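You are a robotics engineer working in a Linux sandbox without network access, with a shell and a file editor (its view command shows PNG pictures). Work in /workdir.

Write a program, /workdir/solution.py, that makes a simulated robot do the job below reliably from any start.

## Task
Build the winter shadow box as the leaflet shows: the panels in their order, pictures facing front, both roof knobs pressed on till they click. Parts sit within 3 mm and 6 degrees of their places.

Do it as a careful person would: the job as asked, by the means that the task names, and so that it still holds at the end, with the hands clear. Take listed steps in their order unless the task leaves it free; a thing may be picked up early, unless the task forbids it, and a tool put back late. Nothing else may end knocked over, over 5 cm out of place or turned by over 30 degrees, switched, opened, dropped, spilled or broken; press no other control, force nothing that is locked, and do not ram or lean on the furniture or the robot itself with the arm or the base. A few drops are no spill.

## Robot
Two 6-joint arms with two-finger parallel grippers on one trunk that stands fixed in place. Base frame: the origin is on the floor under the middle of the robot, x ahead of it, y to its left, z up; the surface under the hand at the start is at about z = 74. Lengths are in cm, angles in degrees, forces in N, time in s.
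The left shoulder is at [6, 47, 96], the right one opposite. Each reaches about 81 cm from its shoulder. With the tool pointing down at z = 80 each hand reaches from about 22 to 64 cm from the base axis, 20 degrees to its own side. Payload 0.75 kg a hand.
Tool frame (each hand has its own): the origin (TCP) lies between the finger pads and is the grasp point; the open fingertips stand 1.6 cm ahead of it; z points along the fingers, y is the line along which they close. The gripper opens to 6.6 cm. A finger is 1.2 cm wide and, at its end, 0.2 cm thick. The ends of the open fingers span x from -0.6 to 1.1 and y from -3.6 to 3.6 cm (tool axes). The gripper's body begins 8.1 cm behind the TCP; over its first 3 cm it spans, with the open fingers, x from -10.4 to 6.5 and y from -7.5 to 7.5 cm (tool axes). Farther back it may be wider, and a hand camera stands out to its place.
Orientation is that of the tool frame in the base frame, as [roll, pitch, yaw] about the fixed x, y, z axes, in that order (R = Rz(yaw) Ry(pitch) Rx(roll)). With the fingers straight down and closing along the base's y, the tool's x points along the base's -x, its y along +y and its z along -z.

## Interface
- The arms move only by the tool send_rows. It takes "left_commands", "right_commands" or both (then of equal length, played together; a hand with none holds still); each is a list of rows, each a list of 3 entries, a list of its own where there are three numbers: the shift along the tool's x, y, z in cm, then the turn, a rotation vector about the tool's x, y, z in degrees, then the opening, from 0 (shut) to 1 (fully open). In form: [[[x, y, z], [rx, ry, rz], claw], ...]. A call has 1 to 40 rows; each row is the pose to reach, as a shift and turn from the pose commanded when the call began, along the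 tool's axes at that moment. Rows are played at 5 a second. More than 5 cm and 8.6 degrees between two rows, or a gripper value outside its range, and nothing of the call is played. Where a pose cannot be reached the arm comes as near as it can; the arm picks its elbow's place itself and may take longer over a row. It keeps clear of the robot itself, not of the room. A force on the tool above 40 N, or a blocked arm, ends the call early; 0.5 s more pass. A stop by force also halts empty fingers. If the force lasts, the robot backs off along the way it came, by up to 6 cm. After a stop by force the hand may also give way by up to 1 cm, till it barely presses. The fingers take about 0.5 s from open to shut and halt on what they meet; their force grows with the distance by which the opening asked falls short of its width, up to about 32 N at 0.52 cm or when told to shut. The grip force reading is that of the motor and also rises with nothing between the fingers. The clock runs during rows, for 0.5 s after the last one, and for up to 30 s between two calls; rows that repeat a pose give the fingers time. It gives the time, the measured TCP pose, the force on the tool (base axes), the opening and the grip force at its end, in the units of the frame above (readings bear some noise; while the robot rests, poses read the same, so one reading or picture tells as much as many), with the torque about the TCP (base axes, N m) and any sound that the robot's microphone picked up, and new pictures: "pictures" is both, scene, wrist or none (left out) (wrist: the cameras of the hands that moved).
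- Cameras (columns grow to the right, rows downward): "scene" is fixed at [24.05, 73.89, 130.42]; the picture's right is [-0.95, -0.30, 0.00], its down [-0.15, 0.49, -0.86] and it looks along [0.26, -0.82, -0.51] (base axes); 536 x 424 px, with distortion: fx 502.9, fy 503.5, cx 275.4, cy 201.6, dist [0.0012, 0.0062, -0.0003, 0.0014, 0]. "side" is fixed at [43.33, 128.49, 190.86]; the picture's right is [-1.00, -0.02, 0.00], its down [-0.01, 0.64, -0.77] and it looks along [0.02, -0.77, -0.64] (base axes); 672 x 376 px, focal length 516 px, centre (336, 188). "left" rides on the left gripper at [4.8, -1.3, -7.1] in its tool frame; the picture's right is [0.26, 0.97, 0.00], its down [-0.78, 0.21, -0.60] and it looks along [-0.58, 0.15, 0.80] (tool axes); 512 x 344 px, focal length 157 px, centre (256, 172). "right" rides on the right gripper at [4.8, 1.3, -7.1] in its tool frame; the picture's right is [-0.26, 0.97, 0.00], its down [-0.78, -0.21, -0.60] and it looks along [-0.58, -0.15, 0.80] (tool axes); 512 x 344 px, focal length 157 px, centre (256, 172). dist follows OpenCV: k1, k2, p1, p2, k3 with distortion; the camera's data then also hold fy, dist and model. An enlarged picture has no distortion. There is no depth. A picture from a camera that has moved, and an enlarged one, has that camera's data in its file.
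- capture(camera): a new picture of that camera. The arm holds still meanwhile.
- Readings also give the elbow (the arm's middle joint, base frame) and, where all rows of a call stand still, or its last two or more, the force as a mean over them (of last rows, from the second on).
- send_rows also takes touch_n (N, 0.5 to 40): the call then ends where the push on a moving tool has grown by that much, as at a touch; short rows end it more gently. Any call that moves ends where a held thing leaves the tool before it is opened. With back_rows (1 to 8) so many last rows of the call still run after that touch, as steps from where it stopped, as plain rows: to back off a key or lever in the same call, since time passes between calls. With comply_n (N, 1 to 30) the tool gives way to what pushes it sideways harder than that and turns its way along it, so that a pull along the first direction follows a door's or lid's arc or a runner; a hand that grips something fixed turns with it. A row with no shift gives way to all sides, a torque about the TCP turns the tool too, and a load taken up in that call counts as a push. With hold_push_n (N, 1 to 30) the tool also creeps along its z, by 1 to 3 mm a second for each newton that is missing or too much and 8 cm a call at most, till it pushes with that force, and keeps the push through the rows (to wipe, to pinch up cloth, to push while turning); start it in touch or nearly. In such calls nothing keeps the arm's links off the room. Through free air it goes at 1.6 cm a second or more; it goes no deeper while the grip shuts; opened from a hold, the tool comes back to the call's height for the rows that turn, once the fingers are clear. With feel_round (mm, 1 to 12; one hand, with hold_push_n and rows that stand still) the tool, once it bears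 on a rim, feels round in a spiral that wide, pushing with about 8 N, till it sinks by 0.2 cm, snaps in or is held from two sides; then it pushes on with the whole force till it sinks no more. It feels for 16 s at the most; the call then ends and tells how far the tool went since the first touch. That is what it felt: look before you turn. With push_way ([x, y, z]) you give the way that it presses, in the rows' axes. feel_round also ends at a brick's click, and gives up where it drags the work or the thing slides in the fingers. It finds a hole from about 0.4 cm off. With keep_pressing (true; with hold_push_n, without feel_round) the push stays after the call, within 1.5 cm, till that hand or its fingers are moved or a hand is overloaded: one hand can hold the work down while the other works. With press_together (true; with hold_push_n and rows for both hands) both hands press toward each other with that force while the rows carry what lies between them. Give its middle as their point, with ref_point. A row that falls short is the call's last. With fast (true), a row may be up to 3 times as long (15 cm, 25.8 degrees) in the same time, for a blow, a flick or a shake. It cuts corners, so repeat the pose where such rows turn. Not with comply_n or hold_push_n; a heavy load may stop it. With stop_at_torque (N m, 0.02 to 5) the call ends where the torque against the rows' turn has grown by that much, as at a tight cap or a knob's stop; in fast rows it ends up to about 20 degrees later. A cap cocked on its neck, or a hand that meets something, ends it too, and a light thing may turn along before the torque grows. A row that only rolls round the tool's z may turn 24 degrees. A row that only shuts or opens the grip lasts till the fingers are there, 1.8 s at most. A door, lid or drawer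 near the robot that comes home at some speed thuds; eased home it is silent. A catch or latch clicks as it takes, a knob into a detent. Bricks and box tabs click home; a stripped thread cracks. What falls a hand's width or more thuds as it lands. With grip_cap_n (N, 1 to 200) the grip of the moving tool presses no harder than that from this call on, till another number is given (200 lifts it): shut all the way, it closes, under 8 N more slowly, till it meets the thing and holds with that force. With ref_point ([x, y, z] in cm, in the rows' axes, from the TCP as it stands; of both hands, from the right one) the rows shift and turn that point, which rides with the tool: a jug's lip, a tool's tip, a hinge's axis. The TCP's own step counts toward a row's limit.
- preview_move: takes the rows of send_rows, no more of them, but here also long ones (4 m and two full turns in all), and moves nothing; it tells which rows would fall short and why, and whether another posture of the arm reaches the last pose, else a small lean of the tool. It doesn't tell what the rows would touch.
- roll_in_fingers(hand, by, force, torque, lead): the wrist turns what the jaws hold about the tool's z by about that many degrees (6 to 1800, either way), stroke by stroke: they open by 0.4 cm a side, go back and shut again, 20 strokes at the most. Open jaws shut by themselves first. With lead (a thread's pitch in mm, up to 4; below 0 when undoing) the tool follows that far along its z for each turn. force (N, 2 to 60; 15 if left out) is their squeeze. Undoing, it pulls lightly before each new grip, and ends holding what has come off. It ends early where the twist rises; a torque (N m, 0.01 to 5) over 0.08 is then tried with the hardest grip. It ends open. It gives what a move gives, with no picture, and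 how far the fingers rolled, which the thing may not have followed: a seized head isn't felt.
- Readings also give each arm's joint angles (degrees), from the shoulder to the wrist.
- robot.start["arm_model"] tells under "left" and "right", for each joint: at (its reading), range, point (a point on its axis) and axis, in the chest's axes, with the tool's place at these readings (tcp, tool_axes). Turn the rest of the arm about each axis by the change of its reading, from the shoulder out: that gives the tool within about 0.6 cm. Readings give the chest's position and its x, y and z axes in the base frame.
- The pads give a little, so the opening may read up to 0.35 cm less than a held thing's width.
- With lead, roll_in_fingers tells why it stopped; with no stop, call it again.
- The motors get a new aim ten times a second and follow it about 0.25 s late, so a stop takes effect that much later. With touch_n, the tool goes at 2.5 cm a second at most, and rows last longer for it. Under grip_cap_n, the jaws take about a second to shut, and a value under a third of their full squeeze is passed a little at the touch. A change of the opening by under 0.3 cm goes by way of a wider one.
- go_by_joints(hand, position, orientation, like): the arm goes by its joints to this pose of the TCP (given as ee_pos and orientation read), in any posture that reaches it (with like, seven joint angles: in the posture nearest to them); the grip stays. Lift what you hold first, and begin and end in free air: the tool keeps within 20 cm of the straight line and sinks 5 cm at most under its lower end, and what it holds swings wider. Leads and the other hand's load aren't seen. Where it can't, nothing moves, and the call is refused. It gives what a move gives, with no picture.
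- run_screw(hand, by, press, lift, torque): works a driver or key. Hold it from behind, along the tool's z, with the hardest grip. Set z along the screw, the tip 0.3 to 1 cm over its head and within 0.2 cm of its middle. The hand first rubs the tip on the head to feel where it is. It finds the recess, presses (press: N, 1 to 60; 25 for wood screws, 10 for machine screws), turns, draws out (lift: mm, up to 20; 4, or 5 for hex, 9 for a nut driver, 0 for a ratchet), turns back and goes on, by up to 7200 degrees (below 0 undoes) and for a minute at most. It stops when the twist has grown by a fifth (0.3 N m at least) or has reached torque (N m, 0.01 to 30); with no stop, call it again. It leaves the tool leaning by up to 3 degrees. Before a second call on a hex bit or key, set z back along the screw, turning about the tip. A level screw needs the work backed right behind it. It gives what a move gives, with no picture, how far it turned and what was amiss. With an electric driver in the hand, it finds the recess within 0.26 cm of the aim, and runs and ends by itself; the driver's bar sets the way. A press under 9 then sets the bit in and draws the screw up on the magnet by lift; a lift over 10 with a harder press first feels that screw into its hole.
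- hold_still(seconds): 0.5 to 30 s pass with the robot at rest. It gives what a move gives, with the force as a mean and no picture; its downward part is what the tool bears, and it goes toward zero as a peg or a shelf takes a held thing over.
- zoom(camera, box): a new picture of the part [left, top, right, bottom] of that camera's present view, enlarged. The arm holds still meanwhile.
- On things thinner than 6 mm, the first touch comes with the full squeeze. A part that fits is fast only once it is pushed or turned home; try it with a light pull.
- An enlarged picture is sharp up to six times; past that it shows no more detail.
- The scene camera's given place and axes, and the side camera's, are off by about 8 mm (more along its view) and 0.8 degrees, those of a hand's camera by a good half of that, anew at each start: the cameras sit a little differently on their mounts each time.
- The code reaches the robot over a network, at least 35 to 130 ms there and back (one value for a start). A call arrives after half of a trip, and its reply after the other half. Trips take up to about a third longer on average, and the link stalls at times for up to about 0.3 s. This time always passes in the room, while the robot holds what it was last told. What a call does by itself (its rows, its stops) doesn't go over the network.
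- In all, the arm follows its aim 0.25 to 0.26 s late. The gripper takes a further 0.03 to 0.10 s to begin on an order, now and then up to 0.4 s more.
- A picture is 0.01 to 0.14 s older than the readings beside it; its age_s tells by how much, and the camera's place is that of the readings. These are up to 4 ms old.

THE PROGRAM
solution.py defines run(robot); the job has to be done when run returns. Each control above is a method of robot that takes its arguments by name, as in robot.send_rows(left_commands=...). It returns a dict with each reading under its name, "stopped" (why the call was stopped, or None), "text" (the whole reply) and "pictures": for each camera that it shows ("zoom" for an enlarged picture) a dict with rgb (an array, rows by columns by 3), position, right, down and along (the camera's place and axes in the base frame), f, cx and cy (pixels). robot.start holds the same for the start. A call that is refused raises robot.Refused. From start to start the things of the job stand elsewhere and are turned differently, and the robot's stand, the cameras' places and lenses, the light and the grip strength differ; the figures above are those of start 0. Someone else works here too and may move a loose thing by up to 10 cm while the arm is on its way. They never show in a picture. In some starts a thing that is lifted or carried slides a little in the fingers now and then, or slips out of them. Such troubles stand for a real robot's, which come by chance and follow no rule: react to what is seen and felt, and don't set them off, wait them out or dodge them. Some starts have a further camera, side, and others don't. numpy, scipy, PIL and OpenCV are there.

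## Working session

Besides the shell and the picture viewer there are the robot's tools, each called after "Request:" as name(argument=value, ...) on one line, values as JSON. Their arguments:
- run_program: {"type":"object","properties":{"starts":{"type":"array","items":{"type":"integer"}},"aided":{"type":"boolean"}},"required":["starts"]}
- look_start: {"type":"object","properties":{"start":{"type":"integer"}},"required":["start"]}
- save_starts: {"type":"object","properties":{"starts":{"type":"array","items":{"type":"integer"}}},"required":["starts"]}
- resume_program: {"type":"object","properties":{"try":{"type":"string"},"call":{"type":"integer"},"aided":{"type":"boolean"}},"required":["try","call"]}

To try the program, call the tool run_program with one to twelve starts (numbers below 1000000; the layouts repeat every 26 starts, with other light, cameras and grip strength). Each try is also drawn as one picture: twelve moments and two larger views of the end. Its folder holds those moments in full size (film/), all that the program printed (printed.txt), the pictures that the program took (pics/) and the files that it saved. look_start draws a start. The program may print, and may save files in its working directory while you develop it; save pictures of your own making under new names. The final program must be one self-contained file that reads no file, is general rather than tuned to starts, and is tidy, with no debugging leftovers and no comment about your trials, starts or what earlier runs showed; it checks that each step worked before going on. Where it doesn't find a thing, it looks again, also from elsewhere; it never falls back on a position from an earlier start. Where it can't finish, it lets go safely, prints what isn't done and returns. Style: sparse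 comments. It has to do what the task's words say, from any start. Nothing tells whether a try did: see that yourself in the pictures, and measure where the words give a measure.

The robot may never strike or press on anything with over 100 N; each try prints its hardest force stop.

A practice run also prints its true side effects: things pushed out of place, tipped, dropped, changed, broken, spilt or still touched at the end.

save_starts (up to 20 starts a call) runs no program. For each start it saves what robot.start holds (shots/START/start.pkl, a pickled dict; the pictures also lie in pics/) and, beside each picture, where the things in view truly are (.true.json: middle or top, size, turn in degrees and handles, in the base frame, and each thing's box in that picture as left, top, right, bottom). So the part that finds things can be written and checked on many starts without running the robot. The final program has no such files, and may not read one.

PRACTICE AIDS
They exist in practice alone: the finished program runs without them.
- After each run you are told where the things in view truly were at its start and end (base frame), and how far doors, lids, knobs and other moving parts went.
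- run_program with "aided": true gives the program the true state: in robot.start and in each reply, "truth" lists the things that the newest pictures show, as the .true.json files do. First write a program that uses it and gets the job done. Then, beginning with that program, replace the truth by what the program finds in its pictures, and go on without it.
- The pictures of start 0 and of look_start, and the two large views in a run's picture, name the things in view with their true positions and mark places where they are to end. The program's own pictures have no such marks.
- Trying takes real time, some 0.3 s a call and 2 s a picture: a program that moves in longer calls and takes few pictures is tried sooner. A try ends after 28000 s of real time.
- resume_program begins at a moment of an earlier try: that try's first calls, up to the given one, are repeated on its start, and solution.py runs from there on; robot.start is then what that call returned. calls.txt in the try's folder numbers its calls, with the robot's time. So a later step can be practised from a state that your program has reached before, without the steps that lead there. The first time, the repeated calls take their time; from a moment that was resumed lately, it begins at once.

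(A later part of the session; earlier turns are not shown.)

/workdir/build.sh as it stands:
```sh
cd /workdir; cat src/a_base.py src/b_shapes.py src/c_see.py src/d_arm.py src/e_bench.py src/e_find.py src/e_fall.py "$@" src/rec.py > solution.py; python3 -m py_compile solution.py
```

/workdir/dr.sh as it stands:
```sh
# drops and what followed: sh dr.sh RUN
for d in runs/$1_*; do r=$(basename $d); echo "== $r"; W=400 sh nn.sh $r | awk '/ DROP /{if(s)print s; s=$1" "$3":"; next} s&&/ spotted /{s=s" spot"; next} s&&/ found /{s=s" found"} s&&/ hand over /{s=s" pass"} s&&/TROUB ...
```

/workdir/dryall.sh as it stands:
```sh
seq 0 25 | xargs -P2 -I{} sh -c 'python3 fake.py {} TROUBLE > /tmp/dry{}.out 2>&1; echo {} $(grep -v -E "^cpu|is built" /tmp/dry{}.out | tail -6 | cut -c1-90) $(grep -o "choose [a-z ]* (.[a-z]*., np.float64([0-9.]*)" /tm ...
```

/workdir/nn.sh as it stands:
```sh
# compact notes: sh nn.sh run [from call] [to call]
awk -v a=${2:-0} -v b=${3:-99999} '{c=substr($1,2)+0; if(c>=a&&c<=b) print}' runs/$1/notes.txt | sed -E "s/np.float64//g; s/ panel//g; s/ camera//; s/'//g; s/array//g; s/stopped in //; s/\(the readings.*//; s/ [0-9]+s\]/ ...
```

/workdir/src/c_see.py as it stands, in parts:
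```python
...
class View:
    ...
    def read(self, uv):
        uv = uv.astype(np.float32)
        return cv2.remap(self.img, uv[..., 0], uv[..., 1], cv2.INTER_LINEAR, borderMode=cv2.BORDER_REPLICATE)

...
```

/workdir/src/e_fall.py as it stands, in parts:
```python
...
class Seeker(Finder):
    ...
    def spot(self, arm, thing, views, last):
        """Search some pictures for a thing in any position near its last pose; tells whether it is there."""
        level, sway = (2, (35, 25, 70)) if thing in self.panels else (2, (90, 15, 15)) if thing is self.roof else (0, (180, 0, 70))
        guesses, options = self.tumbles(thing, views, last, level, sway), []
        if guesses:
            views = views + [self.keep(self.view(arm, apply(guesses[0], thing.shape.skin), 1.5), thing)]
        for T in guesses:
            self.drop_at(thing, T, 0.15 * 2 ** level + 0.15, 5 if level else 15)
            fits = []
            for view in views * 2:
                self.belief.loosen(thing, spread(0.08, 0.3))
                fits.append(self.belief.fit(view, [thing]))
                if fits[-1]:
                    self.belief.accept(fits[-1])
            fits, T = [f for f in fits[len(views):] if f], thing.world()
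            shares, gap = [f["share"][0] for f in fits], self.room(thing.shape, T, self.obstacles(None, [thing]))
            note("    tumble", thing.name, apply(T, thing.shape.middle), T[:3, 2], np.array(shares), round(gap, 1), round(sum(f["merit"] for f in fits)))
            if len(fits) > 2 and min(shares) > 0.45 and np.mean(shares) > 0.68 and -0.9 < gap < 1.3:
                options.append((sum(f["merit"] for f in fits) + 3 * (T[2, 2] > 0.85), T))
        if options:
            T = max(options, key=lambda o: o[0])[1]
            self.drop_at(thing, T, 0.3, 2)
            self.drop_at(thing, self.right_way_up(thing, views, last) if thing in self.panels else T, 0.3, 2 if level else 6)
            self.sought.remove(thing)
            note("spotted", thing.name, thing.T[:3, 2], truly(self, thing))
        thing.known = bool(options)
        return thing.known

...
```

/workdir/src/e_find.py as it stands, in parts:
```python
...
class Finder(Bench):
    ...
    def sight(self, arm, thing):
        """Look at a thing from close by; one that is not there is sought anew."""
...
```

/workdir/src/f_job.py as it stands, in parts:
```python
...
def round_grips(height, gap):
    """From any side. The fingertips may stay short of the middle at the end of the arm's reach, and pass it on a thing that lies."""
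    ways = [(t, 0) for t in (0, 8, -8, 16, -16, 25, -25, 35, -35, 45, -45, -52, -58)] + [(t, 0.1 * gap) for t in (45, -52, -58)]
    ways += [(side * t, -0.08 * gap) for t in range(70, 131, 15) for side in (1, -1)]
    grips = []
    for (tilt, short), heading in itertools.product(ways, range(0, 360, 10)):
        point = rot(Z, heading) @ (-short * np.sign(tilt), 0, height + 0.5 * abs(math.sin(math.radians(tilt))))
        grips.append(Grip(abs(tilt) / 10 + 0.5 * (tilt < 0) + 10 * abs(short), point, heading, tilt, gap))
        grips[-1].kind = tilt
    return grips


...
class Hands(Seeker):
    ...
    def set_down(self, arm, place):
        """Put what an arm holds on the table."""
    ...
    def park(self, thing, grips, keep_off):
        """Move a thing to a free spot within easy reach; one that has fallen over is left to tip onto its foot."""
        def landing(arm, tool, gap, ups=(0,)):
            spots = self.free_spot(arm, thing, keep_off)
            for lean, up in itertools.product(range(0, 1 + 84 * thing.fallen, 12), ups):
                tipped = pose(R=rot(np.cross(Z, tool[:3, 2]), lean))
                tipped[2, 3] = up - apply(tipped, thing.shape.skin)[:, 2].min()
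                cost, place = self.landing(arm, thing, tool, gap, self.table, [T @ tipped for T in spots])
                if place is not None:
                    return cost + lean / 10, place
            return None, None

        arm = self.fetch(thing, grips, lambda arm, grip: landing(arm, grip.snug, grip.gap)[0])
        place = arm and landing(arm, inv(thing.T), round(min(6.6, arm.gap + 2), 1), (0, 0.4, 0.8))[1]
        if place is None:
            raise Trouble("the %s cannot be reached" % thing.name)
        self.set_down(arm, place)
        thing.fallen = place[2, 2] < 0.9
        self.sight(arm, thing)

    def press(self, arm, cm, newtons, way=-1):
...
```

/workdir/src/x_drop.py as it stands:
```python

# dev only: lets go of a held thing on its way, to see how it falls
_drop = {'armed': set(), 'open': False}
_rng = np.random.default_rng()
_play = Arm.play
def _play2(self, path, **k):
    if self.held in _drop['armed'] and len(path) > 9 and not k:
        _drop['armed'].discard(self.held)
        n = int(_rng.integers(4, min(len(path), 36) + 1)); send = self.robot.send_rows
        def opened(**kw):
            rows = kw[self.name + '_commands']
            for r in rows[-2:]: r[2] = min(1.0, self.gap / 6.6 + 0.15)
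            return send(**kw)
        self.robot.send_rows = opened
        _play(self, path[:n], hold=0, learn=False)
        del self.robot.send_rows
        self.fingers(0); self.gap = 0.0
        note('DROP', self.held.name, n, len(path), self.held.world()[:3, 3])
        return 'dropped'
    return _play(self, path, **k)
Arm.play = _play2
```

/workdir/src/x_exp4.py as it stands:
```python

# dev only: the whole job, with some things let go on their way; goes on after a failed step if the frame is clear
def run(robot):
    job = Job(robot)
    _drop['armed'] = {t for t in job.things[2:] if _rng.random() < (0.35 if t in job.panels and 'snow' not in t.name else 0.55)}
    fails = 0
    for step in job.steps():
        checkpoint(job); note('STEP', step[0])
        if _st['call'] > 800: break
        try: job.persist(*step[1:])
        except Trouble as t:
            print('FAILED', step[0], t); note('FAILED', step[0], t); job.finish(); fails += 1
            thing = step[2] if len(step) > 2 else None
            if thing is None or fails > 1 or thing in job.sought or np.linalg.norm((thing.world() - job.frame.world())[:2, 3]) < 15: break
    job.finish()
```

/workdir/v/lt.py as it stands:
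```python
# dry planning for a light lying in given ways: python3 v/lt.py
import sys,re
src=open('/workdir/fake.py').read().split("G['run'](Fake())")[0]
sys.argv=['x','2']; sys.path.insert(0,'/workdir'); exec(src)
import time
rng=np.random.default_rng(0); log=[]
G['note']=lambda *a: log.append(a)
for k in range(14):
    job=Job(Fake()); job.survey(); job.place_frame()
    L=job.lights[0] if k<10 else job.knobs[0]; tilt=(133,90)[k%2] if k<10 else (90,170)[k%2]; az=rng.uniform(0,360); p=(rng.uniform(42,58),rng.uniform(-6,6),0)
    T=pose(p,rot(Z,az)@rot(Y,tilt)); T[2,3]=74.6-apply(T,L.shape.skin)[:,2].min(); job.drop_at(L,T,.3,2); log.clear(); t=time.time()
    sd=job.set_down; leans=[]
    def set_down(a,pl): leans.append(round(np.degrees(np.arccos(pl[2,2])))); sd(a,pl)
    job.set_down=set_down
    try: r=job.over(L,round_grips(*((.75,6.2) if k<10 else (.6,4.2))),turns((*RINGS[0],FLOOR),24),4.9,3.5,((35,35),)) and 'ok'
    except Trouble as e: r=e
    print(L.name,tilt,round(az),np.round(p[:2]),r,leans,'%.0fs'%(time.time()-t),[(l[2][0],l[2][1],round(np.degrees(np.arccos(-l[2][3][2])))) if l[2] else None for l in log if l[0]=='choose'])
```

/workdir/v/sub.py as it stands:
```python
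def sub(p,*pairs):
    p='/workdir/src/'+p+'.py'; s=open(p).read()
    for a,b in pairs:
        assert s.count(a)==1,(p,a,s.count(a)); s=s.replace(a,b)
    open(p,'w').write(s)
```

Request:
run_program(starts=[119,145,146,212,300,301,303,312,314,315,316,319], aided=true)

```text
start 119: the program ran to its end; ended at 858 s after 368 calls; force stops 0; side effects: none; picture: runs/026_start119/film.png
truly, at the start (base frame, cm): grooved frame middle [44.0, -11.1, 81.1], turned -81.0 degrees; arch panel middle [64.7, 10.2, 79.6], turned -90.0 degrees; snowman panel middle [71.3, -24.2, 79.6], turned -90.0 degrees; fir panel middle [50.5, 10.2, 79.6], turned -90.0 degrees; cottage panel middle [57.5, -24.2, 79.6], turned -90.0 degrees; tower panel middle [71.5, 10.2, 79.6], turned -90.0 degrees; mountain panel middle [64.5, -24.2, 79.6], turned -90.0 degrees; sky panel middle [57.3, 10.2, 79.6], turned -90.0 degrees; roof board middle [58.3, -44.8, 75.7], turned 16.0 degrees; battery tea light middle [51.9, 20.6, 76.4], turned 19.0 degrees; battery tea light middle [63.2, 37.3, 75.8], turned -76.0 degrees; roof knob middle [50.4, -27.8, 75.6], turned -107.0 degrees; roof knob middle [49.9, -32.4, 75.6], turned 135.0 degrees; folded blue t-shirt middle [64.7, 70.1, 77.1], turned -89.0 degrees; folded blue t-shirt middle [65.7, 70.5, 75.0], turned -91.0 degrees; slotted kit board middle [60.5, -7.0, 75.1], turned -90.0 degrees
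truly, at the end (base frame, cm): grooved frame middle [31.7, -0.1, 80.7], turned -91.0 degrees; arch panel middle [64.7, 10.2, 79.6], turned -90.0 degrees; snowman panel middle [71.3, -24.2, 79.6], turned -90.0 degrees; fir panel middle [50.5, 10.2, 79.6], turned -90.0 degrees; cottage panel middle [57.5, -24.2, 79.6], turned -90.0 degrees; tower panel middle [71.5, 10.2, 79.6], turned -90.0 degrees; mountain panel middle [64.5, -24.2, 79.6], turned -90.0 degrees; sky panel middle [57.8, 10.2, 79.6], turned -90.0 degrees; roof board middle [58.3, -44.8, 75.7], turned 16.0 degrees; battery tea light middle [38.3, 3.8, 77.6], turned 175.0 degrees; battery tea light middle [53.4, 13.7, 76.4], turned -90.0 degrees; roof knob middle [50.4, -27.8, 75.6], turned -107.0 degrees; roof knob middle [49.9, -32.4, 75.6], turned 135.0 degrees
FAILED tea light 2 the tea light is not to be found
cpu 266 wall 1363

start 145: the program ran to its end; ended at 400 s after 170 calls; force stops 0; side effects: none; picture: runs/026_start145/film.png
truly, at the start (base frame, cm): grooved frame middle [44.0, -11.1, 81.1], turned -81.0 degrees; arch panel middle [64.7, 10.2, 79.6], turned -90.0 degrees; snowman panel middle [71.3, -24.2, 79.6], turned -90.0 degrees; fir panel middle [50.5, 10.2, 79.6], turned -90.0 degrees; cottage panel middle [57.5, -24.2, 79.6], turned -90.0 degrees; tower panel middle [71.5, 10.2, 79.6], turned -90.0 degrees; mountain panel middle [64.5, -24.2, 79.6], turned -90.0 degrees; sky panel middle [57.3, 10.2, 79.6], turned -90.0 degrees; roof board middle [58.3, -44.8, 75.7], turned 16.0 degrees; battery tea light middle [51.9, 20.6, 76.4], turned 19.0 degrees; battery tea light middle [63.2, 37.2, 75.8], turned -76.0 degrees; roof knob middle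 [50.4, -27.8, 75.6], turned -107.0 degrees; roof knob middle [49.9, -32.4, 75.6], turned 135.0 degrees; folded blue t-shirt middle [64.7, 70.0, 77.1], turned -89.0 degrees; folded blue t-shirt middle [65.7, 70.4, 75.0], turned -91.0 degrees; slotted kit board middle [60.5, -7.0, 75.1], turned -90.0 degrees
truly, at the end (base frame, cm): grooved frame middle [31.4, 0.0, 80.7], turned -90.0 degrees; arch panel middle [64.8, 10.2, 79.6], turned -90.0 degrees; snowman panel middle [71.3, -24.2, 79.6], turned -90.0 degrees; fir panel middle [50.5, 10.2, 79.6], turned -90.0 degrees; cottage panel middle [57.5, -24.2, 79.6], turned -90.0 degrees; tower panel middle [71.5, 10.2, 79.6], turned -90.0 degrees; mountain panel middle [64.5, -24.2, 79.6], turned -90.0 degrees; sky panel middle [57.3, 10.2, 79.6], turned -90.0 degrees; roof board middle [58.3, -44.8, 75.7], turned 16.0 degrees; battery tea light middle [31.4, 23.7, 75.3], turned 171.0 degrees; battery tea light middle [37.9, -4.0, 77.6], turned -120.0 degrees; roof knob middle [50.4, -27.8, 75.6], turned -107.0 degrees; roof knob middle [49.9, -32.4, 75.6], turned 135.0 degrees
FAILED tea light 1 the tea light is not where it was
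cpu 89 wall 694

start 146: the program ran to its end; ended at 377 s after 173 calls; force stops 0; side effects: none; picture: runs/026_start146/film.png
truly, at the start (base frame, cm): grooved frame middle [45.3, -11.4, 81.1], turned 99.0 degrees; arch panel middle [64.7, 10.2, 79.6], turned -90.0 degrees; snowman panel middle [71.3, -24.2, 79.6], turned -90.0 degrees; fir panel middle [50.5, 10.2, 79.6], turned -90.0 degrees; cottage panel middle [57.5, -24.2, 79.6], turned -90.0 degrees; tower panel middle [71.5, 10.2, 79.6], turned -90.0 degrees; mountain panel middle [64.5, -24.2, 79.6], turned -90.0 degrees; sky panel middle [57.3, 10.2, 79.6], turned -90.0 degrees; roof board middle [64.8, -44.8, 75.7], turned -80.0 degrees; battery tea light middle [55.2, 34.0, 75.8], turned 120.0 degrees; battery tea light middle [47.9, 32.7, 76.2], turned -122.0 degrees; roof knob middle [50.0, -26.0, 75.6], turned 90.0 degrees; roof knob middle [50.0, -34.0, 75.6], turned 90.0 degrees; slotted kit board middle [60.5, -7.0, 75.1], turned -90.0 degrees
truly, at the end (base frame, cm): grooved frame middle [30.7, -0.1, 80.7], turned -89.0 degrees; arch panel middle [64.7, 10.2, 79.6], turned -90.0 degrees; snowman panel middle [71.3, -24.2, 79.6], turned -90.0 degrees; fir panel middle [50.5, 10.2, 79.6], turned -90.0 degrees; cottage panel middle [57.5, -24.2, 79.6], turned -90.0 degrees; tower panel middle [71.5, 10.2, 79.6], turned -90.0 degrees; mountain panel middle [64.5, -24.2, 79.6], turned -90.0 degrees; sky panel middle [57.3, 10.2, 79.6], turned -90.0 degrees; roof board middle [64.8, -44.8, 75.7], turned -80.0 degrees; battery tea light middle [37.4, -3.9, 77.6], turned -41.0 degrees; battery tea light middle [37.1, 4.2, 77.6], turned -5.0 degrees; roof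 knob middle [50.0, -26.0, 75.6], turned 90.0 degrees; roof knob middle [50.0, -34.0, 75.6], turned 90.0 degrees
cpu 73 wall 655

start 212: the program ran to its end; ended at 386 s after 178 calls; force stops 0; side effects: none; picture: runs/026_start212/film.png
truly, at the start (base frame, cm): grooved frame middle [57.1, -2.0, 81.3], turned -90.0 degrees; arch panel middle [59.7, 15.2, 79.6], turned -90.0 degrees; snowman panel middle [66.3, -19.2, 79.6], turned -90.0 degrees; fir panel middle [45.5, 15.2, 79.6], turned -90.0 degrees; cottage panel middle [52.5, -19.2, 79.6], turned -90.0 degrees; tower panel middle [66.5, 15.2, 79.6], turned -90.0 degrees; mountain panel middle [59.5, -19.2, 79.6], turned -90.0 degrees; sky panel middle [52.3, 15.2, 79.6], turned -90.0 degrees; roof board middle [62.4, -42.9, 75.6], turned -114.0 degrees; battery tea light middle [54.1, 36.1, 76.4], turned -65.0 degrees; battery tea light middle [62.6, 26.5, 76.4], turned 148.0 degrees; roof knob middle [45.0, -21.0, 75.6], turned 90.0 degrees; roof knob middle [45.0, -29.0, 75.6], turned 90.0 degrees; slotted kit board middle [55.5, -2.0, 75.1], turned -90.0 degrees
truly, at the end (base frame, cm): grooved frame middle [29.8, 0.1, 80.7], turned -89.0 degrees; arch panel middle [59.8, 15.2, 79.6], turned -90.0 degrees; snowman panel middle [66.3, -19.2, 79.6], turned -90.0 degrees; fir panel middle [45.5, 15.2, 79.6], turned -90.0 degrees; cottage panel middle [52.5, -19.2, 79.6], turned -90.0 degrees; tower panel middle [66.5, 15.2, 79.6], turned -90.0 degrees; mountain panel middle [59.5, -19.2, 79.6], turned -90.0 degrees; sky panel middle [52.3, 15.2, 79.6], turned -90.0 degrees; roof board middle [62.4, -42.9, 75.6], turned -114.0 degrees; battery tea light middle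 [36.2, 4.2, 77.6], turned 84.0 degrees; battery tea light middle [36.4, -3.8, 77.6], turned 80.0 degrees; roof knob middle [45.0, -21.0, 75.6], turned 90.0 degrees; roof knob middle [45.0, -29.0, 75.6], turned 90.0 degrees
cpu 75 wall 691

start 300: the program ran to its end; ended at 995 s after 417 calls; force stops 0; side effects: none; picture: runs/026_start300/film.png
truly, at the start (base frame, cm): grooved frame middle [57.1, -12.0, 81.3], turned -90.0 degrees; arch panel middle [59.7, 5.2, 79.6], turned -90.0 degrees; snowman panel middle [66.3, -29.2, 79.6], turned -90.0 degrees; fir panel middle [45.5, 5.2, 79.6], turned -90.0 degrees; cottage panel middle [52.5, -29.2, 79.6], turned -90.0 degrees; tower panel middle [66.5, 5.2, 79.6], turned -90.0 degrees; mountain panel middle [59.5, -29.2, 79.6], turned -90.0 degrees; sky panel middle [52.3, 5.2, 79.6], turned -90.0 degrees; roof board middle [63.1, -48.0, 75.7], turned -79.0 degrees; battery tea light middle [42.3, 19.1, 76.4], turned -165.0 degrees; battery tea light middle [53.4, 33.3, 75.8], turned 52.0 degrees; roof knob middle [45.0, -31.0, 75.6], turned 90.0 degrees; roof knob middle [45.0, -39.0, 75.6], turned 90.0 degrees
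truly, at the end (base frame, cm): grooved frame middle [29.9, -0.6, 80.7], turned -91.0 degrees; arch panel middle [59.7, 5.2, 79.6], turned -90.0 degrees; snowman panel middle [66.3, -29.2, 79.6], turned -90.0 degrees; fir panel middle [45.8, 5.2, 79.6], turned -90.0 degrees; cottage panel middle [52.5, -29.2, 79.6], turned -90.0 degrees; tower panel middle [66.5, 5.2, 79.6], turned -90.0 degrees; mountain panel middle [59.5, -29.2, 79.6], turned -90.0 degrees; sky panel middle [52.3, 5.2, 79.6], turned -90.0 degrees; roof board middle [63.1, -48.0, 75.7], turned -79.0 degrees; battery tea light middle [49.5, 5.4, 76.4], turned 10.0 degrees; battery tea light middle [36.2, -4.6, 77.6], turned -47.0 degrees; roof knob middle [45.0, -31.0, 75.6], turned 90.0 degrees; roof knob middle [45.0, -39.0, 75.6], turned 90.0 degrees
FAILED tea light 1 the tea light is not to be found
cpu 264 wall 1503

start 301: the program ran to its end; ended at 351 s after 166 calls; force stops 0; side effects: none; picture: runs/026_start301/film.png
truly, at the start (base frame, cm): grooved frame middle [44.0, -11.1, 81.1], turned -81.0 degrees; arch panel middle [64.7, 10.2, 79.6], turned -90.0 degrees; snowman panel middle [71.3, -24.2, 79.6], turned -90.0 degrees; fir panel middle [50.5, 10.2, 79.6], turned -90.0 degrees; cottage panel middle [57.5, -24.2, 79.6], turned -90.0 degrees; tower panel middle [71.5, 10.2, 79.6], turned -90.0 degrees; mountain panel middle [64.5, -24.2, 79.6], turned -90.0 degrees; sky panel middle [57.3, 10.2, 79.6], turned -90.0 degrees; roof board middle [58.3, -44.8, 75.7], turned 16.0 degrees; battery tea light middle [51.9, 20.6, 76.4], turned 19.0 degrees; battery tea light middle [63.2, 37.2, 75.8], turned -76.0 degrees; roof knob middle [50.4,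 -27.8, 75.6], turned -107.0 degrees; roof knob middle [49.9, -32.4, 75.6], turned 135.0 degrees; slotted kit board middle [60.5, -7.0, 75.1], turned -90.0 degrees
truly, at the end (base frame, cm): grooved frame middle [31.5, -0.1, 80.7], turned -90.0 degrees; arch panel middle [64.8, 10.2, 79.6], turned -90.0 degrees; snowman panel middle [71.3, -24.2, 79.6], turned -90.0 degrees; fir panel middle [50.5, 10.2, 79.6], turned -90.0 degrees; cottage panel middle [57.5, -24.2, 79.6], turned -90.0 degrees; tower panel middle [71.5, 10.2, 79.6], turned -90.0 degrees; mountain panel middle [64.5, -24.2, 79.6], turned -90.0 degrees; sky panel middle [57.3, 10.2, 79.6], turned -90.0 degrees; roof board middle [58.3, -44.8, 75.7], turned 16.0 degrees; battery tea light middle [37.9, 3.9, 77.6], turned 170.0 degrees; battery tea light middle [37.9, -4.1, 77.6], turned -34.0 degrees; roof knob middle [50.4, -27.8, 75.6], turned -107.0 degrees; roof knob middle [49.9, -32.4, 75.6], turned 135.0 degrees
cpu 72 wall 634

start 303: the program ran to its end; ended at 359 s after 171 calls; force stops 0; side effects: none; picture: runs/026_start303/film.png
truly, at the start (base frame, cm): grooved frame middle [49.3, -7.7, 81.3], turned -94.0 degrees; arch panel middle [58.7, 10.5, 79.6], turned -89.0 degrees; snowman panel middle [65.8, -23.8, 79.6], turned -89.0 degrees; fir panel middle [44.5, 10.2, 79.6], turned -89.0 degrees; cottage panel middle [52.0, -24.0, 79.6], turned -89.0 degrees; tower panel middle [65.5, 10.6, 79.6], turned -89.0 degrees; mountain panel middle [59.0, -23.9, 79.6], turned -89.0 degrees; sky panel middle [51.3, 10.4, 79.6], turned -89.0 degrees; roof board middle [60.2, -43.0, 75.7], turned -103.0 degrees; battery tea light middle [43.0, 32.6, 76.2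], turned 81.0 degrees; battery tea light middle [52.5, 29.8, 76.4], turned -116.0 degrees; roof knob middle [44.5, -26.0, 75.6], turned 91.0 degrees; roof knob middle [46.2, -34.8, 75.6], turned -151.0 degrees; slotted kit board middle [54.7, -6.8, 75.1], turned -89.0 degrees
truly, at the end (base frame, cm): grooved frame middle [29.3, -0.3, 80.7], turned -90.0 degrees; arch panel middle [58.7, 10.5, 79.6], turned -89.0 degrees; snowman panel middle [65.8, -23.8, 79.6], turned -89.0 degrees; fir panel middle [44.5, 10.3, 79.6], turned -89.0 degrees; cottage panel middle [52.0, -24.0, 79.6], turned -89.0 degrees; tower panel middle [65.5, 10.6, 79.6], turned -89.0 degrees; mountain panel middle [59.0, -23.9, 79.6], turned -89.0 degrees; sky panel middle [51.3, 10.4, 79.6], turned -89.0 degrees; roof board middle [60.2, -43.0, 75.7], turned -103.0 degrees; battery tea light middle [35.9, 3.6, 77.6], turned 179.0 degrees; battery tea light middle [35.8, -4.4, 77.6], turned -50.0 degrees; roof knob middle [44.5, -25.9, 75.6], turned 91.0 degrees; roof knob middle [46.2, -34.8, 75.6], turned -151.0 degrees
cpu 71 wall 652

start 312: the program ran to its end; ended at 345 s after 152 calls; force stops 0; side effects: none; picture: runs/026_start312/film.png
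truly, at the start (base frame, cm): grooved frame middle [57.1, -2.0, 81.3], turned -90.0 degrees; arch panel middle [59.7, 15.2, 79.6], turned -90.0 degrees; snowman panel middle [66.3, -19.2, 79.6], turned -90.0 degrees; fir panel middle [45.5, 15.2, 79.6], turned -90.0 degrees; cottage panel middle [52.5, -19.2, 79.6], turned -90.0 degrees; tower panel middle [66.5, 15.2, 79.6], turned -90.0 degrees; mountain panel middle [59.5, -19.2, 79.6], turned -90.0 degrees; sky panel middle [52.3, 15.2, 79.6], turned -90.0 degrees; roof board middle [51.7, -40.0, 75.7], turned 83.0 degrees; battery tea light middle [53.2, 33.1, 76.4], turned -91.0 degrees; battery tea light middle [29.7, 26.4, 75.8], turned -100.0 degrees; roof knob middle [45.0, -21.0, 75.6], turned 90.0 degrees; roof knob middle [45.0, -29.0, 75.6], turned 90.0 degrees; slotted kit board middle [55.5, -2.0, 75.1], turned -90.0 degrees
truly, at the end (base frame, cm): grooved frame middle [29.8, 0.1, 80.7], turned -90.0 degrees; arch panel middle [59.8, 15.2, 79.6], turned -90.0 degrees; snowman panel middle [66.3, -19.2, 79.6], turned -90.0 degrees; fir panel middle [45.5, 15.4, 79.6], turned -90.0 degrees; cottage panel middle [52.5, -19.2, 79.6], turned -90.0 degrees; tower panel middle [66.5, 15.2, 79.6], turned -90.0 degrees; mountain panel middle [59.5, -19.2, 79.6], turned -90.0 degrees; sky panel middle [52.3, 15.2, 79.6], turned -90.0 degrees; roof board middle [51.7, -40.0, 75.7], turned 83.0 degrees; battery tea light middle [36.4, 4.0, 77.6], turned -4.0 degrees; battery tea light middle [43.4, 13.6, 76.5], turned -131.0 degrees; roof knob middle [45.0, -21.0, 75.6], turned 90.0 degrees; roof knob middle [45.0, -29.0, 75.6], turned 90.0 degrees
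FAILED tea light 2 the tea light cannot be reached
cpu 86 wall 620

start 314: the program ran to its end; ended at 332 s after 159 calls; force stops 0; side effects: none; picture: runs/026_start314/film.png
truly, at the start (base frame, cm): grooved frame middle [57.1, -2.0, 81.3], turned -90.0 degrees; arch panel middle [59.7, 15.2, 79.6], turned -90.0 degrees; snowman panel middle [66.3, -19.2, 79.6], turned -90.0 degrees; fir panel middle [45.5, 15.2, 79.6], turned -90.0 degrees; cottage panel middle [52.5, -19.2, 79.6], turned -90.0 degrees; tower panel middle [66.5, 15.2, 79.6], turned -90.0 degrees; mountain panel middle [59.5, -19.2, 79.6], turned -90.0 degrees; sky panel middle [52.3, 15.2, 79.6], turned -90.0 degrees; roof board middle [60.1, -39.7, 75.7], turned -178.0 degrees; battery tea light middle [53.8, 25.3, 76.4], turned -114.0 degrees; battery tea light middle [40.7, 22.9, 76.4], turned 102.0 degrees; roof knob middle [45.0, -21.0, 75.6], turned 90.0 degrees; roof knob middle [45.0, -29.0, 75.6], turned 90.0 degrees; slotted kit board middle [55.5, -2.0, 75.1], turned -90.0 degrees
truly, at the end (base frame, cm): grooved frame middle [30.0, -0.2, 80.7], turned -90.0 degrees; arch panel middle [59.8, 15.2, 79.6], turned -90.0 degrees; snowman panel middle [66.3, -19.2, 79.6], turned -90.0 degrees; fir panel middle [45.5, 15.2, 79.6], turned -90.0 degrees; cottage panel middle [52.5, -19.2, 79.6], turned -90.0 degrees; tower panel middle [66.5, 15.2, 79.6], turned -90.0 degrees; mountain panel middle [59.5, -19.2, 79.6], turned -90.0 degrees; sky panel middle [52.3, 15.2, 79.6], turned -90.0 degrees; roof board middle [60.1, -39.7, 75.7], turned -178.0 degrees; battery tea light middle [36.5, -4.1, 77.6], turned -103.0 degrees; battery tea light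 middle [36.5, 3.8, 77.6], turned -175.0 degrees; roof knob middle [45.0, -21.0, 75.6], turned 90.0 degrees; roof knob middle [45.0, -29.0, 75.6], turned 90.0 degrees
cpu 66 wall 615

start 315: the program ran to its end; ended at 405 s after 192 calls; force stops 0; side effects: none; picture: runs/026_start315/film.png
truly, at the start (base frame, cm): grooved frame middle [56.8, -1.3, 81.3], turned -91.0 degrees; arch panel middle [59.7, 15.9, 79.6], turned -91.0 degrees; snowman panel middle [65.8, -18.6, 79.6], turned -91.0 degrees; fir panel middle [45.5, 16.1, 79.6], turned -91.0 degrees; cottage panel middle [52.0, -18.4, 79.6], turned -91.0 degrees; tower panel middle [66.5, 15.8, 79.6], turned -91.0 degrees; mountain panel middle [59.0, -18.5, 79.6], turned -91.0 degrees; sky panel middle [52.3, 16.0, 79.6], turned -91.0 degrees; roof board middle [61.9, -40.1, 75.7], turned -120.0 degrees; battery tea light middle [41.2, 35.5, 76.4], turned -139.0 degrees; battery tea light middle [53.1, 34.5, 76.4], turned -172.0 degrees; roof knob middle [44.5, -20.1, 75.6], turned 89.0 degrees; roof knob middle [43.4, -29.8, 75.6], turned 133.0 degrees; slotted kit board middle [55.2, -1.2, 75.1], turned -91.0 degrees
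truly, at the end (base frame, cm): grooved frame middle [29.7, -0.3, 80.7], turned -90.0 degrees; arch panel middle [59.7, 15.9, 79.6], turned -91.0 degrees; snowman panel middle [65.8, -18.6, 79.6], turned -91.0 degrees; fir panel middle [45.5, 16.1, 79.6], turned -91.0 degrees; cottage panel middle [52.0, -18.4, 79.6], turned -91.0 degrees; tower panel middle [66.5, 15.8, 79.6], turned -91.0 degrees; mountain panel middle [59.0, -18.5, 79.6], turned -91.0 degrees; sky panel middle [52.3, 16.0, 79.6], turned -91.0 degrees; roof board middle [61.9, -40.1, 75.7], turned -120.0 degrees; battery tea light middle [36.2, -4.4, 77.6], turned 131.0 degrees; battery tea light middle [36.1, 3.7, 77.6], turned 131.0 degrees; roof knob middle [44.5, -20.1, 75.6], turned 89.0 degrees; roof knob middle [43.4, -29.8, 75.6], turned 133.0 degrees
cpu 78 wall 724

start 316: the program ran to its end; ended at 386 s after 170 calls; force stops 0; side effects: none; picture: runs/026_start316/film.png
truly, at the start (base frame, cm): grooved frame middle [57.1, -2.0, 81.3], turned -90.0 degrees; arch panel middle [59.7, 15.2, 79.6], turned -90.0 degrees; snowman panel middle [66.3, -19.2, 79.6], turned -90.0 degrees; fir panel middle [45.5, 15.2, 79.6], turned -90.0 degrees; cottage panel middle [52.5, -19.2, 79.6], turned -90.0 degrees; tower panel middle [66.5, 15.2, 79.6], turned -90.0 degrees; mountain panel middle [59.5, -19.2, 79.6], turned -90.0 degrees; sky panel middle [52.3, 15.2, 79.6], turned -90.0 degrees; roof board middle [62.4, -42.9, 75.6], turned -114.0 degrees; battery tea light middle [54.1, 36.1, 76.4], turned -65.0 degrees; battery tea light middle [62.6, 26.5, 76.4], turned 148.0 degrees; roof knob middle [45.0, -21.0, 75.6], turned 90.0 degrees; roof knob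 middle [45.0, -29.0, 75.6], turned 90.0 degrees; slotted kit board middle [55.5, -2.0, 75.1], turned -90.0 degrees
truly, at the end (base frame, cm): grooved frame middle [29.8, 0.4, 80.7], turned -89.0 degrees; arch panel middle [59.8, 15.2, 79.6], turned -90.0 degrees; snowman panel middle [66.3, -19.2, 79.6], turned -90.0 degrees; fir panel middle [45.5, 15.2, 79.6], turned -90.0 degrees; cottage panel middle [52.5, -19.2, 79.6], turned -90.0 degrees; tower panel middle [66.5, 15.2, 79.6], turned -90.0 degrees; mountain panel middle [59.5, -19.2, 79.6], turned -90.0 degrees; sky panel middle [52.3, 15.2, 79.6], turned -90.0 degrees; roof board middle [62.4, -42.9, 75.6], turned -114.0 degrees; battery tea light middle [36.3, 4.4, 77.6], turned -152.0 degrees; battery tea light middle [36.3, -3.6, 77.6], turned 5.0 degrees; roof knob middle [45.0, -21.0, 75.6], turned 90.0 degrees; roof knob middle [45.0, -29.0, 75.6], turned 90.0 degrees
cpu 83 wall 691

start 319: the program ran to its end; ended at 359 s after 156 calls; force stops 0; side effects: none; picture: runs/026_start319/film.png
truly, at the start (base frame, cm): grooved frame middle [57.1, -2.0, 81.3], turned -90.0 degrees; arch panel middle [59.7, 15.2, 79.6], turned -90.0 degrees; snowman panel middle [66.3, -19.2, 79.6], turned -90.0 degrees; fir panel middle [45.5, 15.2, 79.6], turned -90.0 degrees; cottage panel middle [52.5, -19.2, 79.6], turned -90.0 degrees; tower panel middle [66.5, 15.2, 79.6], turned -90.0 degrees; mountain panel middle [59.5, -19.2, 79.6], turned -90.0 degrees; sky panel middle [52.3, 15.2, 79.6], turned -90.0 degrees; roof board middle [64.8, -36.5, 75.7], turned 176.0 degrees; battery tea light middle [40.8, 17.0, 76.4], turned 3.0 degrees; battery tea light middle [36.3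, 24.1, 75.8], turned -132.0 degrees; roof knob middle [45.0, -21.0, 75.6], turned 90.0 degrees; roof knob middle [46.6, -29.0, 75.6], turned -30.0 degrees; folded blue t-shirt middle [59.7, 75.1, 77.1], turned -89.0 degrees; folded blue t-shirt middle [60.7, 75.5, 75.0], turned -91.0 degrees; slotted kit board middle [55.5, -2.0, 75.1], turned -90.0 degrees
truly, at the end (base frame, cm): grooved frame middle [30.0, -0.1, 80.7], turned -91.0 degrees; arch panel middle [59.7, 15.2, 79.6], turned -90.0 degrees; snowman panel middle [66.3, -19.2, 79.6], turned -90.0 degrees; fir panel middle [45.5, 15.2, 79.6], turned -90.0 degrees; cottage panel middle [52.5, -19.2, 79.6], turned -90.0 degrees; tower panel middle [66.5, 15.2, 79.6], turned -90.0 degrees; mountain panel middle [59.5, -19.2, 79.6], turned -90.0 degrees; sky panel middle [52.3, 15.2, 79.6], turned -90.0 degrees; roof board middle [64.8, -36.5, 75.7], turned 176.0 degrees; battery tea light middle [32.6, 11.4, 75.8], turned 61.0 degrees; battery tea light middle [36.5, -4.3, 77.6], turned -111.0 degrees; roof knob middle [45.0, -21.0, 75.6], turned 90.0 degrees; roof knob middle [46.6, -29.0, 75.6], turned -30.0 degrees
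FAILED tea light 1 the tea light cannot be reached
cpu 80 wall 631
```

```bash
cd /workdir && sh dr.sh 026 | tr '\n' ' ' | sed 's/== /\n/g' | cut -c1-260; for s in 119 145 146 212 300 301 303 312 314 315 316 319; do echo "-- $s"; W=150 sh nn.sh 026_start$s | grep -E "spotted" | head -5 | cut -c1-120; done
```

```text
026_start119 60 tea: spot placed 121 tea: [is not to be found] [is not to be found] [is not to be found] [is not to be found] FAILED 
026_start145 59 tea: spot [is not where it was] found [is not where it was] found [is not where it was] found [is not where it was] FAILED 125 tea: spot found placed 
026_start146 62 tea: spot placed 119 tea: spot placed 
026_start212 62 tea: spot placed 129 tea: spot placed 
026_start300 63 tea: [is not to be found] [is not to be found] [is not to be found] [is not to be found] FAILED 343 tea: spot placed 
026_start301 59 tea: spot placed 115 tea: spot placed 
026_start303 61 tea: spot placed 124 tea: spot placed 
026_start312 67 tea: spot placed 143 tea: spot [cannot be reached] [cannot be reached] [cannot be reached] [cannot be reached] FAILED 
026_start314 60 tea: spot placed 118 tea: placed 
026_start315 60 tea: spot placed 140 tea: spot placed 
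026_start316 61 tea: spot placed 115 tea: found placed 
026_start319 65 tea: spot [cannot be reached] [cannot be reached] [cannot be reached] [cannot be reached] FAILED 85 tea: spot placed 
-- 119
 69 spotted tea light -.06 -.17 .98 | 37.3 .3 78.1 149 T 37.4 .4 77.9 -52.0 10 
-- 145
 69 spotted tea light -.4 .59 .7 | 43.6 6.3 76.5 -129 T 44.7 5.4 75.3 158.0 132 
 133 spotted tea light -.01 .01 1. | 58. 21.1 76.5 -94 T 58.1 21.4 76.4 -93.0 0 
-- 146
 71 spotted tea light 0. .02 1. | 33.9 -.6 77.7 167 T 33.6 -.8 77.6 131.0 0 
 127 spotted tea light -.01 .22 .97 | 52.8 32.9 76.4 53 T 52.3 33.0 76.2 118.0 12 
-- 212
 71 spotted tea light -.43 -.9 -.04 | 43.7 .6 76.6 -25 T 43.3 .5 76.4 153.0 91 
 138 spotted tea light -0. 0. 1. | 64.4 27.1 76.7 -136 T 64.1 27.0 76.4 151.0 0 
-- 300
 351 spotted tea light -0. 0. 1. | 49.1 21.8 76.8 168 T 49.2 21.4 76.4 73.0 0 
-- 301
 67 spotted tea light 0. .01 1. | 47.4 17. 76.8 159 T 47.5 17.1 76.4 -9.0 0 
 123 spotted tea light -.01 .01 1. | 60. 28.5 76.7 -177 T 60.0 28.9 76.4 -3.0 0 
-- 303
 69 spotted tea light -.01 .02 1. | 54.3 34.2 75.9 -82 T 54.5 34.2 75.8 128.0 0 
 132 spotted tea light -0. .01 1. | 47.4 29.1 76.5 -155 T 47.5 29.0 76.4 -101.0 0 
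-- 312
 76 spotted tea light -.01 .69 -.72 | 50.8 -4. 76.1 -8 T 50.8 -4.3 75.9 163.0 133 
 151 spotted tea light .76 -.65 -.03 | 43.3 13.7 76.5 -131 T 43.4 13.6 76.5 -131.0 90 
-- 314
 69 spotted tea light .39 .01 .92 | 41.3 1.8 77.3 -150 T 41.1 1.8 77.0 92.0 23 
-- 315
 68 spotted tea light -.26 .01 .96 | 39.6 11. 76.5 -47 T 39.5 10.8 76.3 159.0 16 
 148 spotted tea light -0. .02 1. | 46.7 32.2 76.7 -156 T 46.6 32.2 76.4 -102.0 0 
-- 316
 69 spotted tea light -0. .01 1. | 51.1 30.5 76.5 71 T 50.8 30.2 76.4 -68.0 0 
-- 319
 73 spotted tea light .84 -.53 -.05 | 32.8 11.3 75.8 58 T 32.6 11.4 75.8 61.0 91 
 94 spotted tea light -.44 .57 -.69 | 50.9 .1 76. -160 T 50.7 .2 75.9 -149.0 133 
```

```bash
cd /workdir && W=170 sh nn.sh 026_start145 58 100 | grep -v -E "cand|  fit| look" | head -40; for s in 312 319; do W=170 sh nn.sh 026_start$s | grep -E "tumble" | head -24 | cut -c1-90; done
```

```text
 58 SOUND heard thud
 59 DROP tea light 20 26 39.25 3.59 89.25 
 59 TROUBLE the tea light has slipped from the fingers
 69 tumble tea light 44.42 5.11 75.2 .41 -.59 -.69 .73 .62 .6 -.6 43
 69 tumble tea light 43.64 6.27 76.53 -.4 .59 .7 .74 .69 .61 .1 44
 69 tumble tea light 43.63 6.25 76.55 -.41 .59 .7 .7 .66 .6 .1 42
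 69 tumble tea light 44.42 5.11 75.19 .41 -.59 -.7 .72 .64 .61 -.6 44
 69 tumble tea light 44.53 6.06 76.88 .5 .22 .84 .67 .46 .28 .0 10
 69 tumble tea light 44.41 5.95 76.82 .41 .11 .9 .66 .46 .25 .0 5
 69 spotted tea light -.4 .59 .7 | 43.6 6.3 76.5 -129 T 44.7 5.4 75.3 158.0 132 
 69 choose tea light None
 69 choose tea light left 3.5 .63 1.09 2.11 -.29 -.5 -.82 0 -47. -31. 61. 2. 50. 10. 
 77 reach tea light .07 .07 .04 
 78 gap 3.58 9.14 -9.37 -1.72 28.3
 79 rise 3.1 .07 -.18 3.3 2.5 -2.1 -7.2 3.58
 80 snug 3.58 .06 -.04 -.05 -1.07 -1.69 -0. 
 89 choose tea light left 2.7 -.19 0. 2.46 -.14 0. -.99 0 -46. -53. 106. 9. 43. -132. 
 92 TROUBLE the tea light is not where it was
 94 fit tea light 31.8 23. 0. 29. .62 9.1 
 94 fit tea light 47.1 29.3 0. 23. .36 -.9 
 94 fit tea light 47.1 13.4 0. 17. .44 .7 
 94 fit tea light 60.9 16.4 0. 15. .31 -.6 
 94 fit tea light 41.7 56.9 0. 17. .31 -1.7 
 94 fit tea light 51.3 29.3 0. 22. .27 -2.4 
 94 found tea light | 31.8 22.9 75.8 0 T 31.4 23.7 75.3 171.0 133 
 94 choose tea light left 2.6 -.19 0. 2.46 -.14 0. -.99 0 -39. -52. 104. -8. 45. 144. 
 97 TROUBLE the tea light is not where it was
 99 fit tea light 31.8 23. 0. 29. .63 9.4 
 99 fit tea light 47.1 29.3 0. 23. .34 -1.3 
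 99 fit tea light 42.3 56.9 0. 15. .35 -1.5 
 99 fit tea light 60.9 16.4 0. 14. .26 -1.7 
 99 fit tea light 47.1 13.1 0. 18. .41 -.2 
 99 fit tea light 51.6 29.3 0. 22. .28 -3.0 
 99 found tea light | 31.8 22.9 75.8 0 T 31.4 23.7 75.3 171.0 133 
 99 choose tea light left 2.6 -.19 0. 2.46 -.14 0. -.99 0 -39. -52. 104. -8. 45. 144. 
 76 tumble tea light 50.81 -3.96 76.09 -0. .69 -.72 .85 .95 .78 .1 60
 76 tumble tea light 50.79 -3.92 76.14 -0. .69 -.72 .86 .96 .78 .3 59
 76 tumble tea light 50.83 -5.33 77.47 0. -.69 .72 .74 .72 .68 .5 45
 76 tumble tea light 50.81 -3.98 76.07 -.01 .69 -.72 .87 .93 .78 .1 60
 76 tumble tea light 51.05 -4.23 75.1 -.21 .97 .07 .74 .5 .2 -1.3 -1
 76 tumble tea light 50.75 -3.96 76.21 -.24 .97 .05 .83 .43 .21 -.3 4
 151 tumble tea light 43.34 13.76 76.53 .76 -.65 -.03 .78 .84 .68 -.0 62
 151 tumble tea light 41.88 15.05 76.62 -.76 .65 .03 .68 .7 .59 .2 48
 151 tumble tea light 43.34 13.75 76.5 .76 -.65 -.03 .79 .84 .68 -.1 62
 151 tumble tea light 41.88 15.03 76.59 -.76 .65 .03 .69 .7 .6 .2 49
 151 tumble tea light 43.62 13.64 76.84 .77 -.62 .18 .74 .7 .41 -.2 18
 151 tumble tea light 43.62 13.68 76.95 .77 -.61 .18 .73 .66 .41 -.1 16
 73 tumble tea light 32.8 11.29 75.82 .84 -.53 -.05 .78 .72 .64 .1 53
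 73 tumble tea light 33.01 11.64 76.32 .91 -.25 .33 .67 .64 .43 .1 24
 73 tumble tea light 31.19 12.12 75.71 -.94 .2 -.29 .59 .65 .61 .0 36
 73 tumble tea light 32.79 11.25 75.79 .84 -.53 -.05 .8 .74 .65 -.0 53
 73 tumble tea light 36.53 23.92 75.18 -.08 -.07 .99 -.7 0
 73 tumble tea light 33.02 11.65 76.36 .91 -.26 .33 .7 .63 .41 .0 23
 94 tumble tea light 50.87 .09 76.04 -.44 .57 -.69 .89 .66 .64 -.0 49
 94 tumble tea light 51.74 -.99 77.34 .44 -.56 .7 .74 .66 .61 .2 42
 94 tumble tea light 50.71 .58 76.49 -.49 .79 -.36 .91 .44 .26 .3 9
 94 tumble tea light 50.75 .59 76.48 -.49 .79 -.37 .9 .45 .27 .3 8
 94 tumble tea light 50.87 .09 76.03 -.44 .57 -.69 .89 .67 .63 -.0 48
 94 tumble tea light 51.69 -.97 77.2 .48 -.79 .38 .71 .47 .27 .2 4
```

```bash
cd /workdir && python3 - <<'E'
exec(open('v/sub.py').read())
sub('e_fall',
('''                options.append((sum(f["merit"] for f in fits) + 3 * (T[2, 2] > 0.85), T))
''','''                # Things mostly land upright, and a round one does not stay half tipped.
                options.append((sum(f["merit"] for f in fits) + 3 * (T[2, 2] > 0.85) - 6 * (not level and 0.4 < T[2, 2] < 0.85), T))
'''))
sub('f_job',
('''        self.set_down(arm, place)
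        thing.fallen = place[2, 2] < 0.9
        self.sight(arm, thing)
''','''        fallen = thing.fallen
        self.set_down(arm, place)
        thing.fallen = fallen
        self.sight(arm, thing)
'''),
('''    for (tilt, short), heading in itertools.product(ways, range(0, 360, 10)):
''','''    for (tilt, short), heading, tight in itertools.product(ways, range(0, 360, 10), (0, 1.4)):
'''),
('''0.5 * (tilt < 0) + 10 * abs(short), point, heading, tilt, gap))''','''0.5 * (tilt < 0) + 10 * (abs(short) + tight), point, heading, tilt, gap - tight))'''))
E
sed -n 40,52p src/f_job.py; sh build.sh src/f_job.py; time OMP_NUM_THREADS=1 python3 v/lt.py | cut -c1-60; cat v/fb.py | head -30
```

```text
def round_grips(height, gap):
    """From any side. The fingertips may stay short of the middle at the end of the arm's reach, and pass it on a thing that lies."""
    ways = [(t, 0) for t in (0, 8, -8, 16, -16, 25, -25, 35, -35, 45, -45, -52, -58)] + [(t, 0.1 * gap) for t in (45, -52, -58)]
    ways += [(side * t, -0.08 * gap) for t in range(70, 131, 15) for side in (1, -1)]
    grips = []
    for (tilt, short), heading, tight in itertools.product(ways, range(0, 360, 10), (0, 1.4)):
        point = rot(Z, heading) @ (-short * np.sign(tilt), 0, height + 0.5 * abs(math.sin(math.radians(tilt))))
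        grips.append(Grip(abs(tilt) / 10 + 0.5 * (tilt < 0) + 10 * (abs(short) + tight), point, heading, tilt, gap - tight))
        grips[-1].kind = tilt
    return grips


tea light 133 229 [46. -6.] ok [48] 4s [None, ('right', np.f
tea light 90 6 [55.  5.] the tea light cannot be reached [] 
tea light 133 218 [54.  1.] ok [36] 4s [None, ('right', np.f
tea light 90 337 [55. -6.] ok [60] 3s [None, ('right', np.fl
tea light 133 309 [43.  3.] ok [36] 3s [None, ('right', np.f
tea light 90 63 [56.  0.] ok [84] 3s [None, ('right', np.flo
tea light 133 108 [49. -6.] ok [48] 4s [None, ('left', np.fl
tea light 90 45 [53.  2.] ok [72] 3s [None, ('right', np.flo
tea light 133 222 [48.  6.] ok [48] 4s [None, ('right', np.f
tea light 90 353 [53.  2.] ok [72] 4s [None, ('left', np.flo
knob 90 248 [48. -4.] ok [] 1s [('right', np.float64(23.9), 
knob 170 260 [50. -2.] ok [72] 3s [None, ('right', np.float6
knob 90 175 [56.  5.] ok [0] 3s [None, ('left', np.float64(2
knob 170 129 [51. -2.] ok [84] 3s [None, ('right', np.float6
import sys,time; sys.path.insert(0,'/workdir/v')
from fallen import *
G=load(); np.set_printoptions(precision=2,suppress=True); res={}; ims=[]
for e in [e for e in cases() if sys.argv[1] in e['name']][int(sys.argv[2])::2]:
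    V=[]
    for c,h in e['calls']:
        job,arm,v=state(G,e['run'],c,h); V.append(job.keep(v,job.things[e['idx']]))
    for v in V: v.hands={getattr(job,a.name):p for a,p in v.hands.items()}
    th=job.things[e['idx']]; t0=time.time(); job.view=lambda *a: V[0]; job.keep=lambda v,t:v
    if th not in job.sought: job.sought.append(th)
    ok=job.spot(arm,th,V,G.pose(e['lost'],G.rot(G.Z,-90)))
    s=e['run'][-3:]+' '+e['name'][:4]+' %.0fs'%(time.time()-t0)
    if ok:
        m=G.apply(th.world(),th.shape.middle); err,tilt=min([(np.linalg.norm(m-t[0]),t[2]) for t in e['T']],default=(-1,0))
        s+=' e%.1f t%.0f/%d'%(err,np.degrees(np.arccos(th.T[2,2])),tilt); res[e['run'],e['idx']]=th.world()
    print(s)
pickle.dump(res,open('/tmp/res_%s%s.pkl'%tuple(sys.argv[1:3]),'wb'))
real	0m49.875s
user	0m47.662s
sys	0m0.219s
```

```bash
cd /workdir && sh dryall.sh; sh build.sh src/f_job.py src/x_drop.py src/x_exp4.py
```

```text
0 7.1;1 7.1;2 7.1;3 7.3;4 7.1;5 15.8;6 7.9;7 7.1;8 7.1;9 7.1;10 7.6;11 8.0;12 11.4;13 7.1;14 9.3;15 13.8;16 13.2;17 7.0;18 7.1;19 7.1;20 7.1;21 7.1;22 7.1;23 11.2;24 7.8;25 8.3;
```

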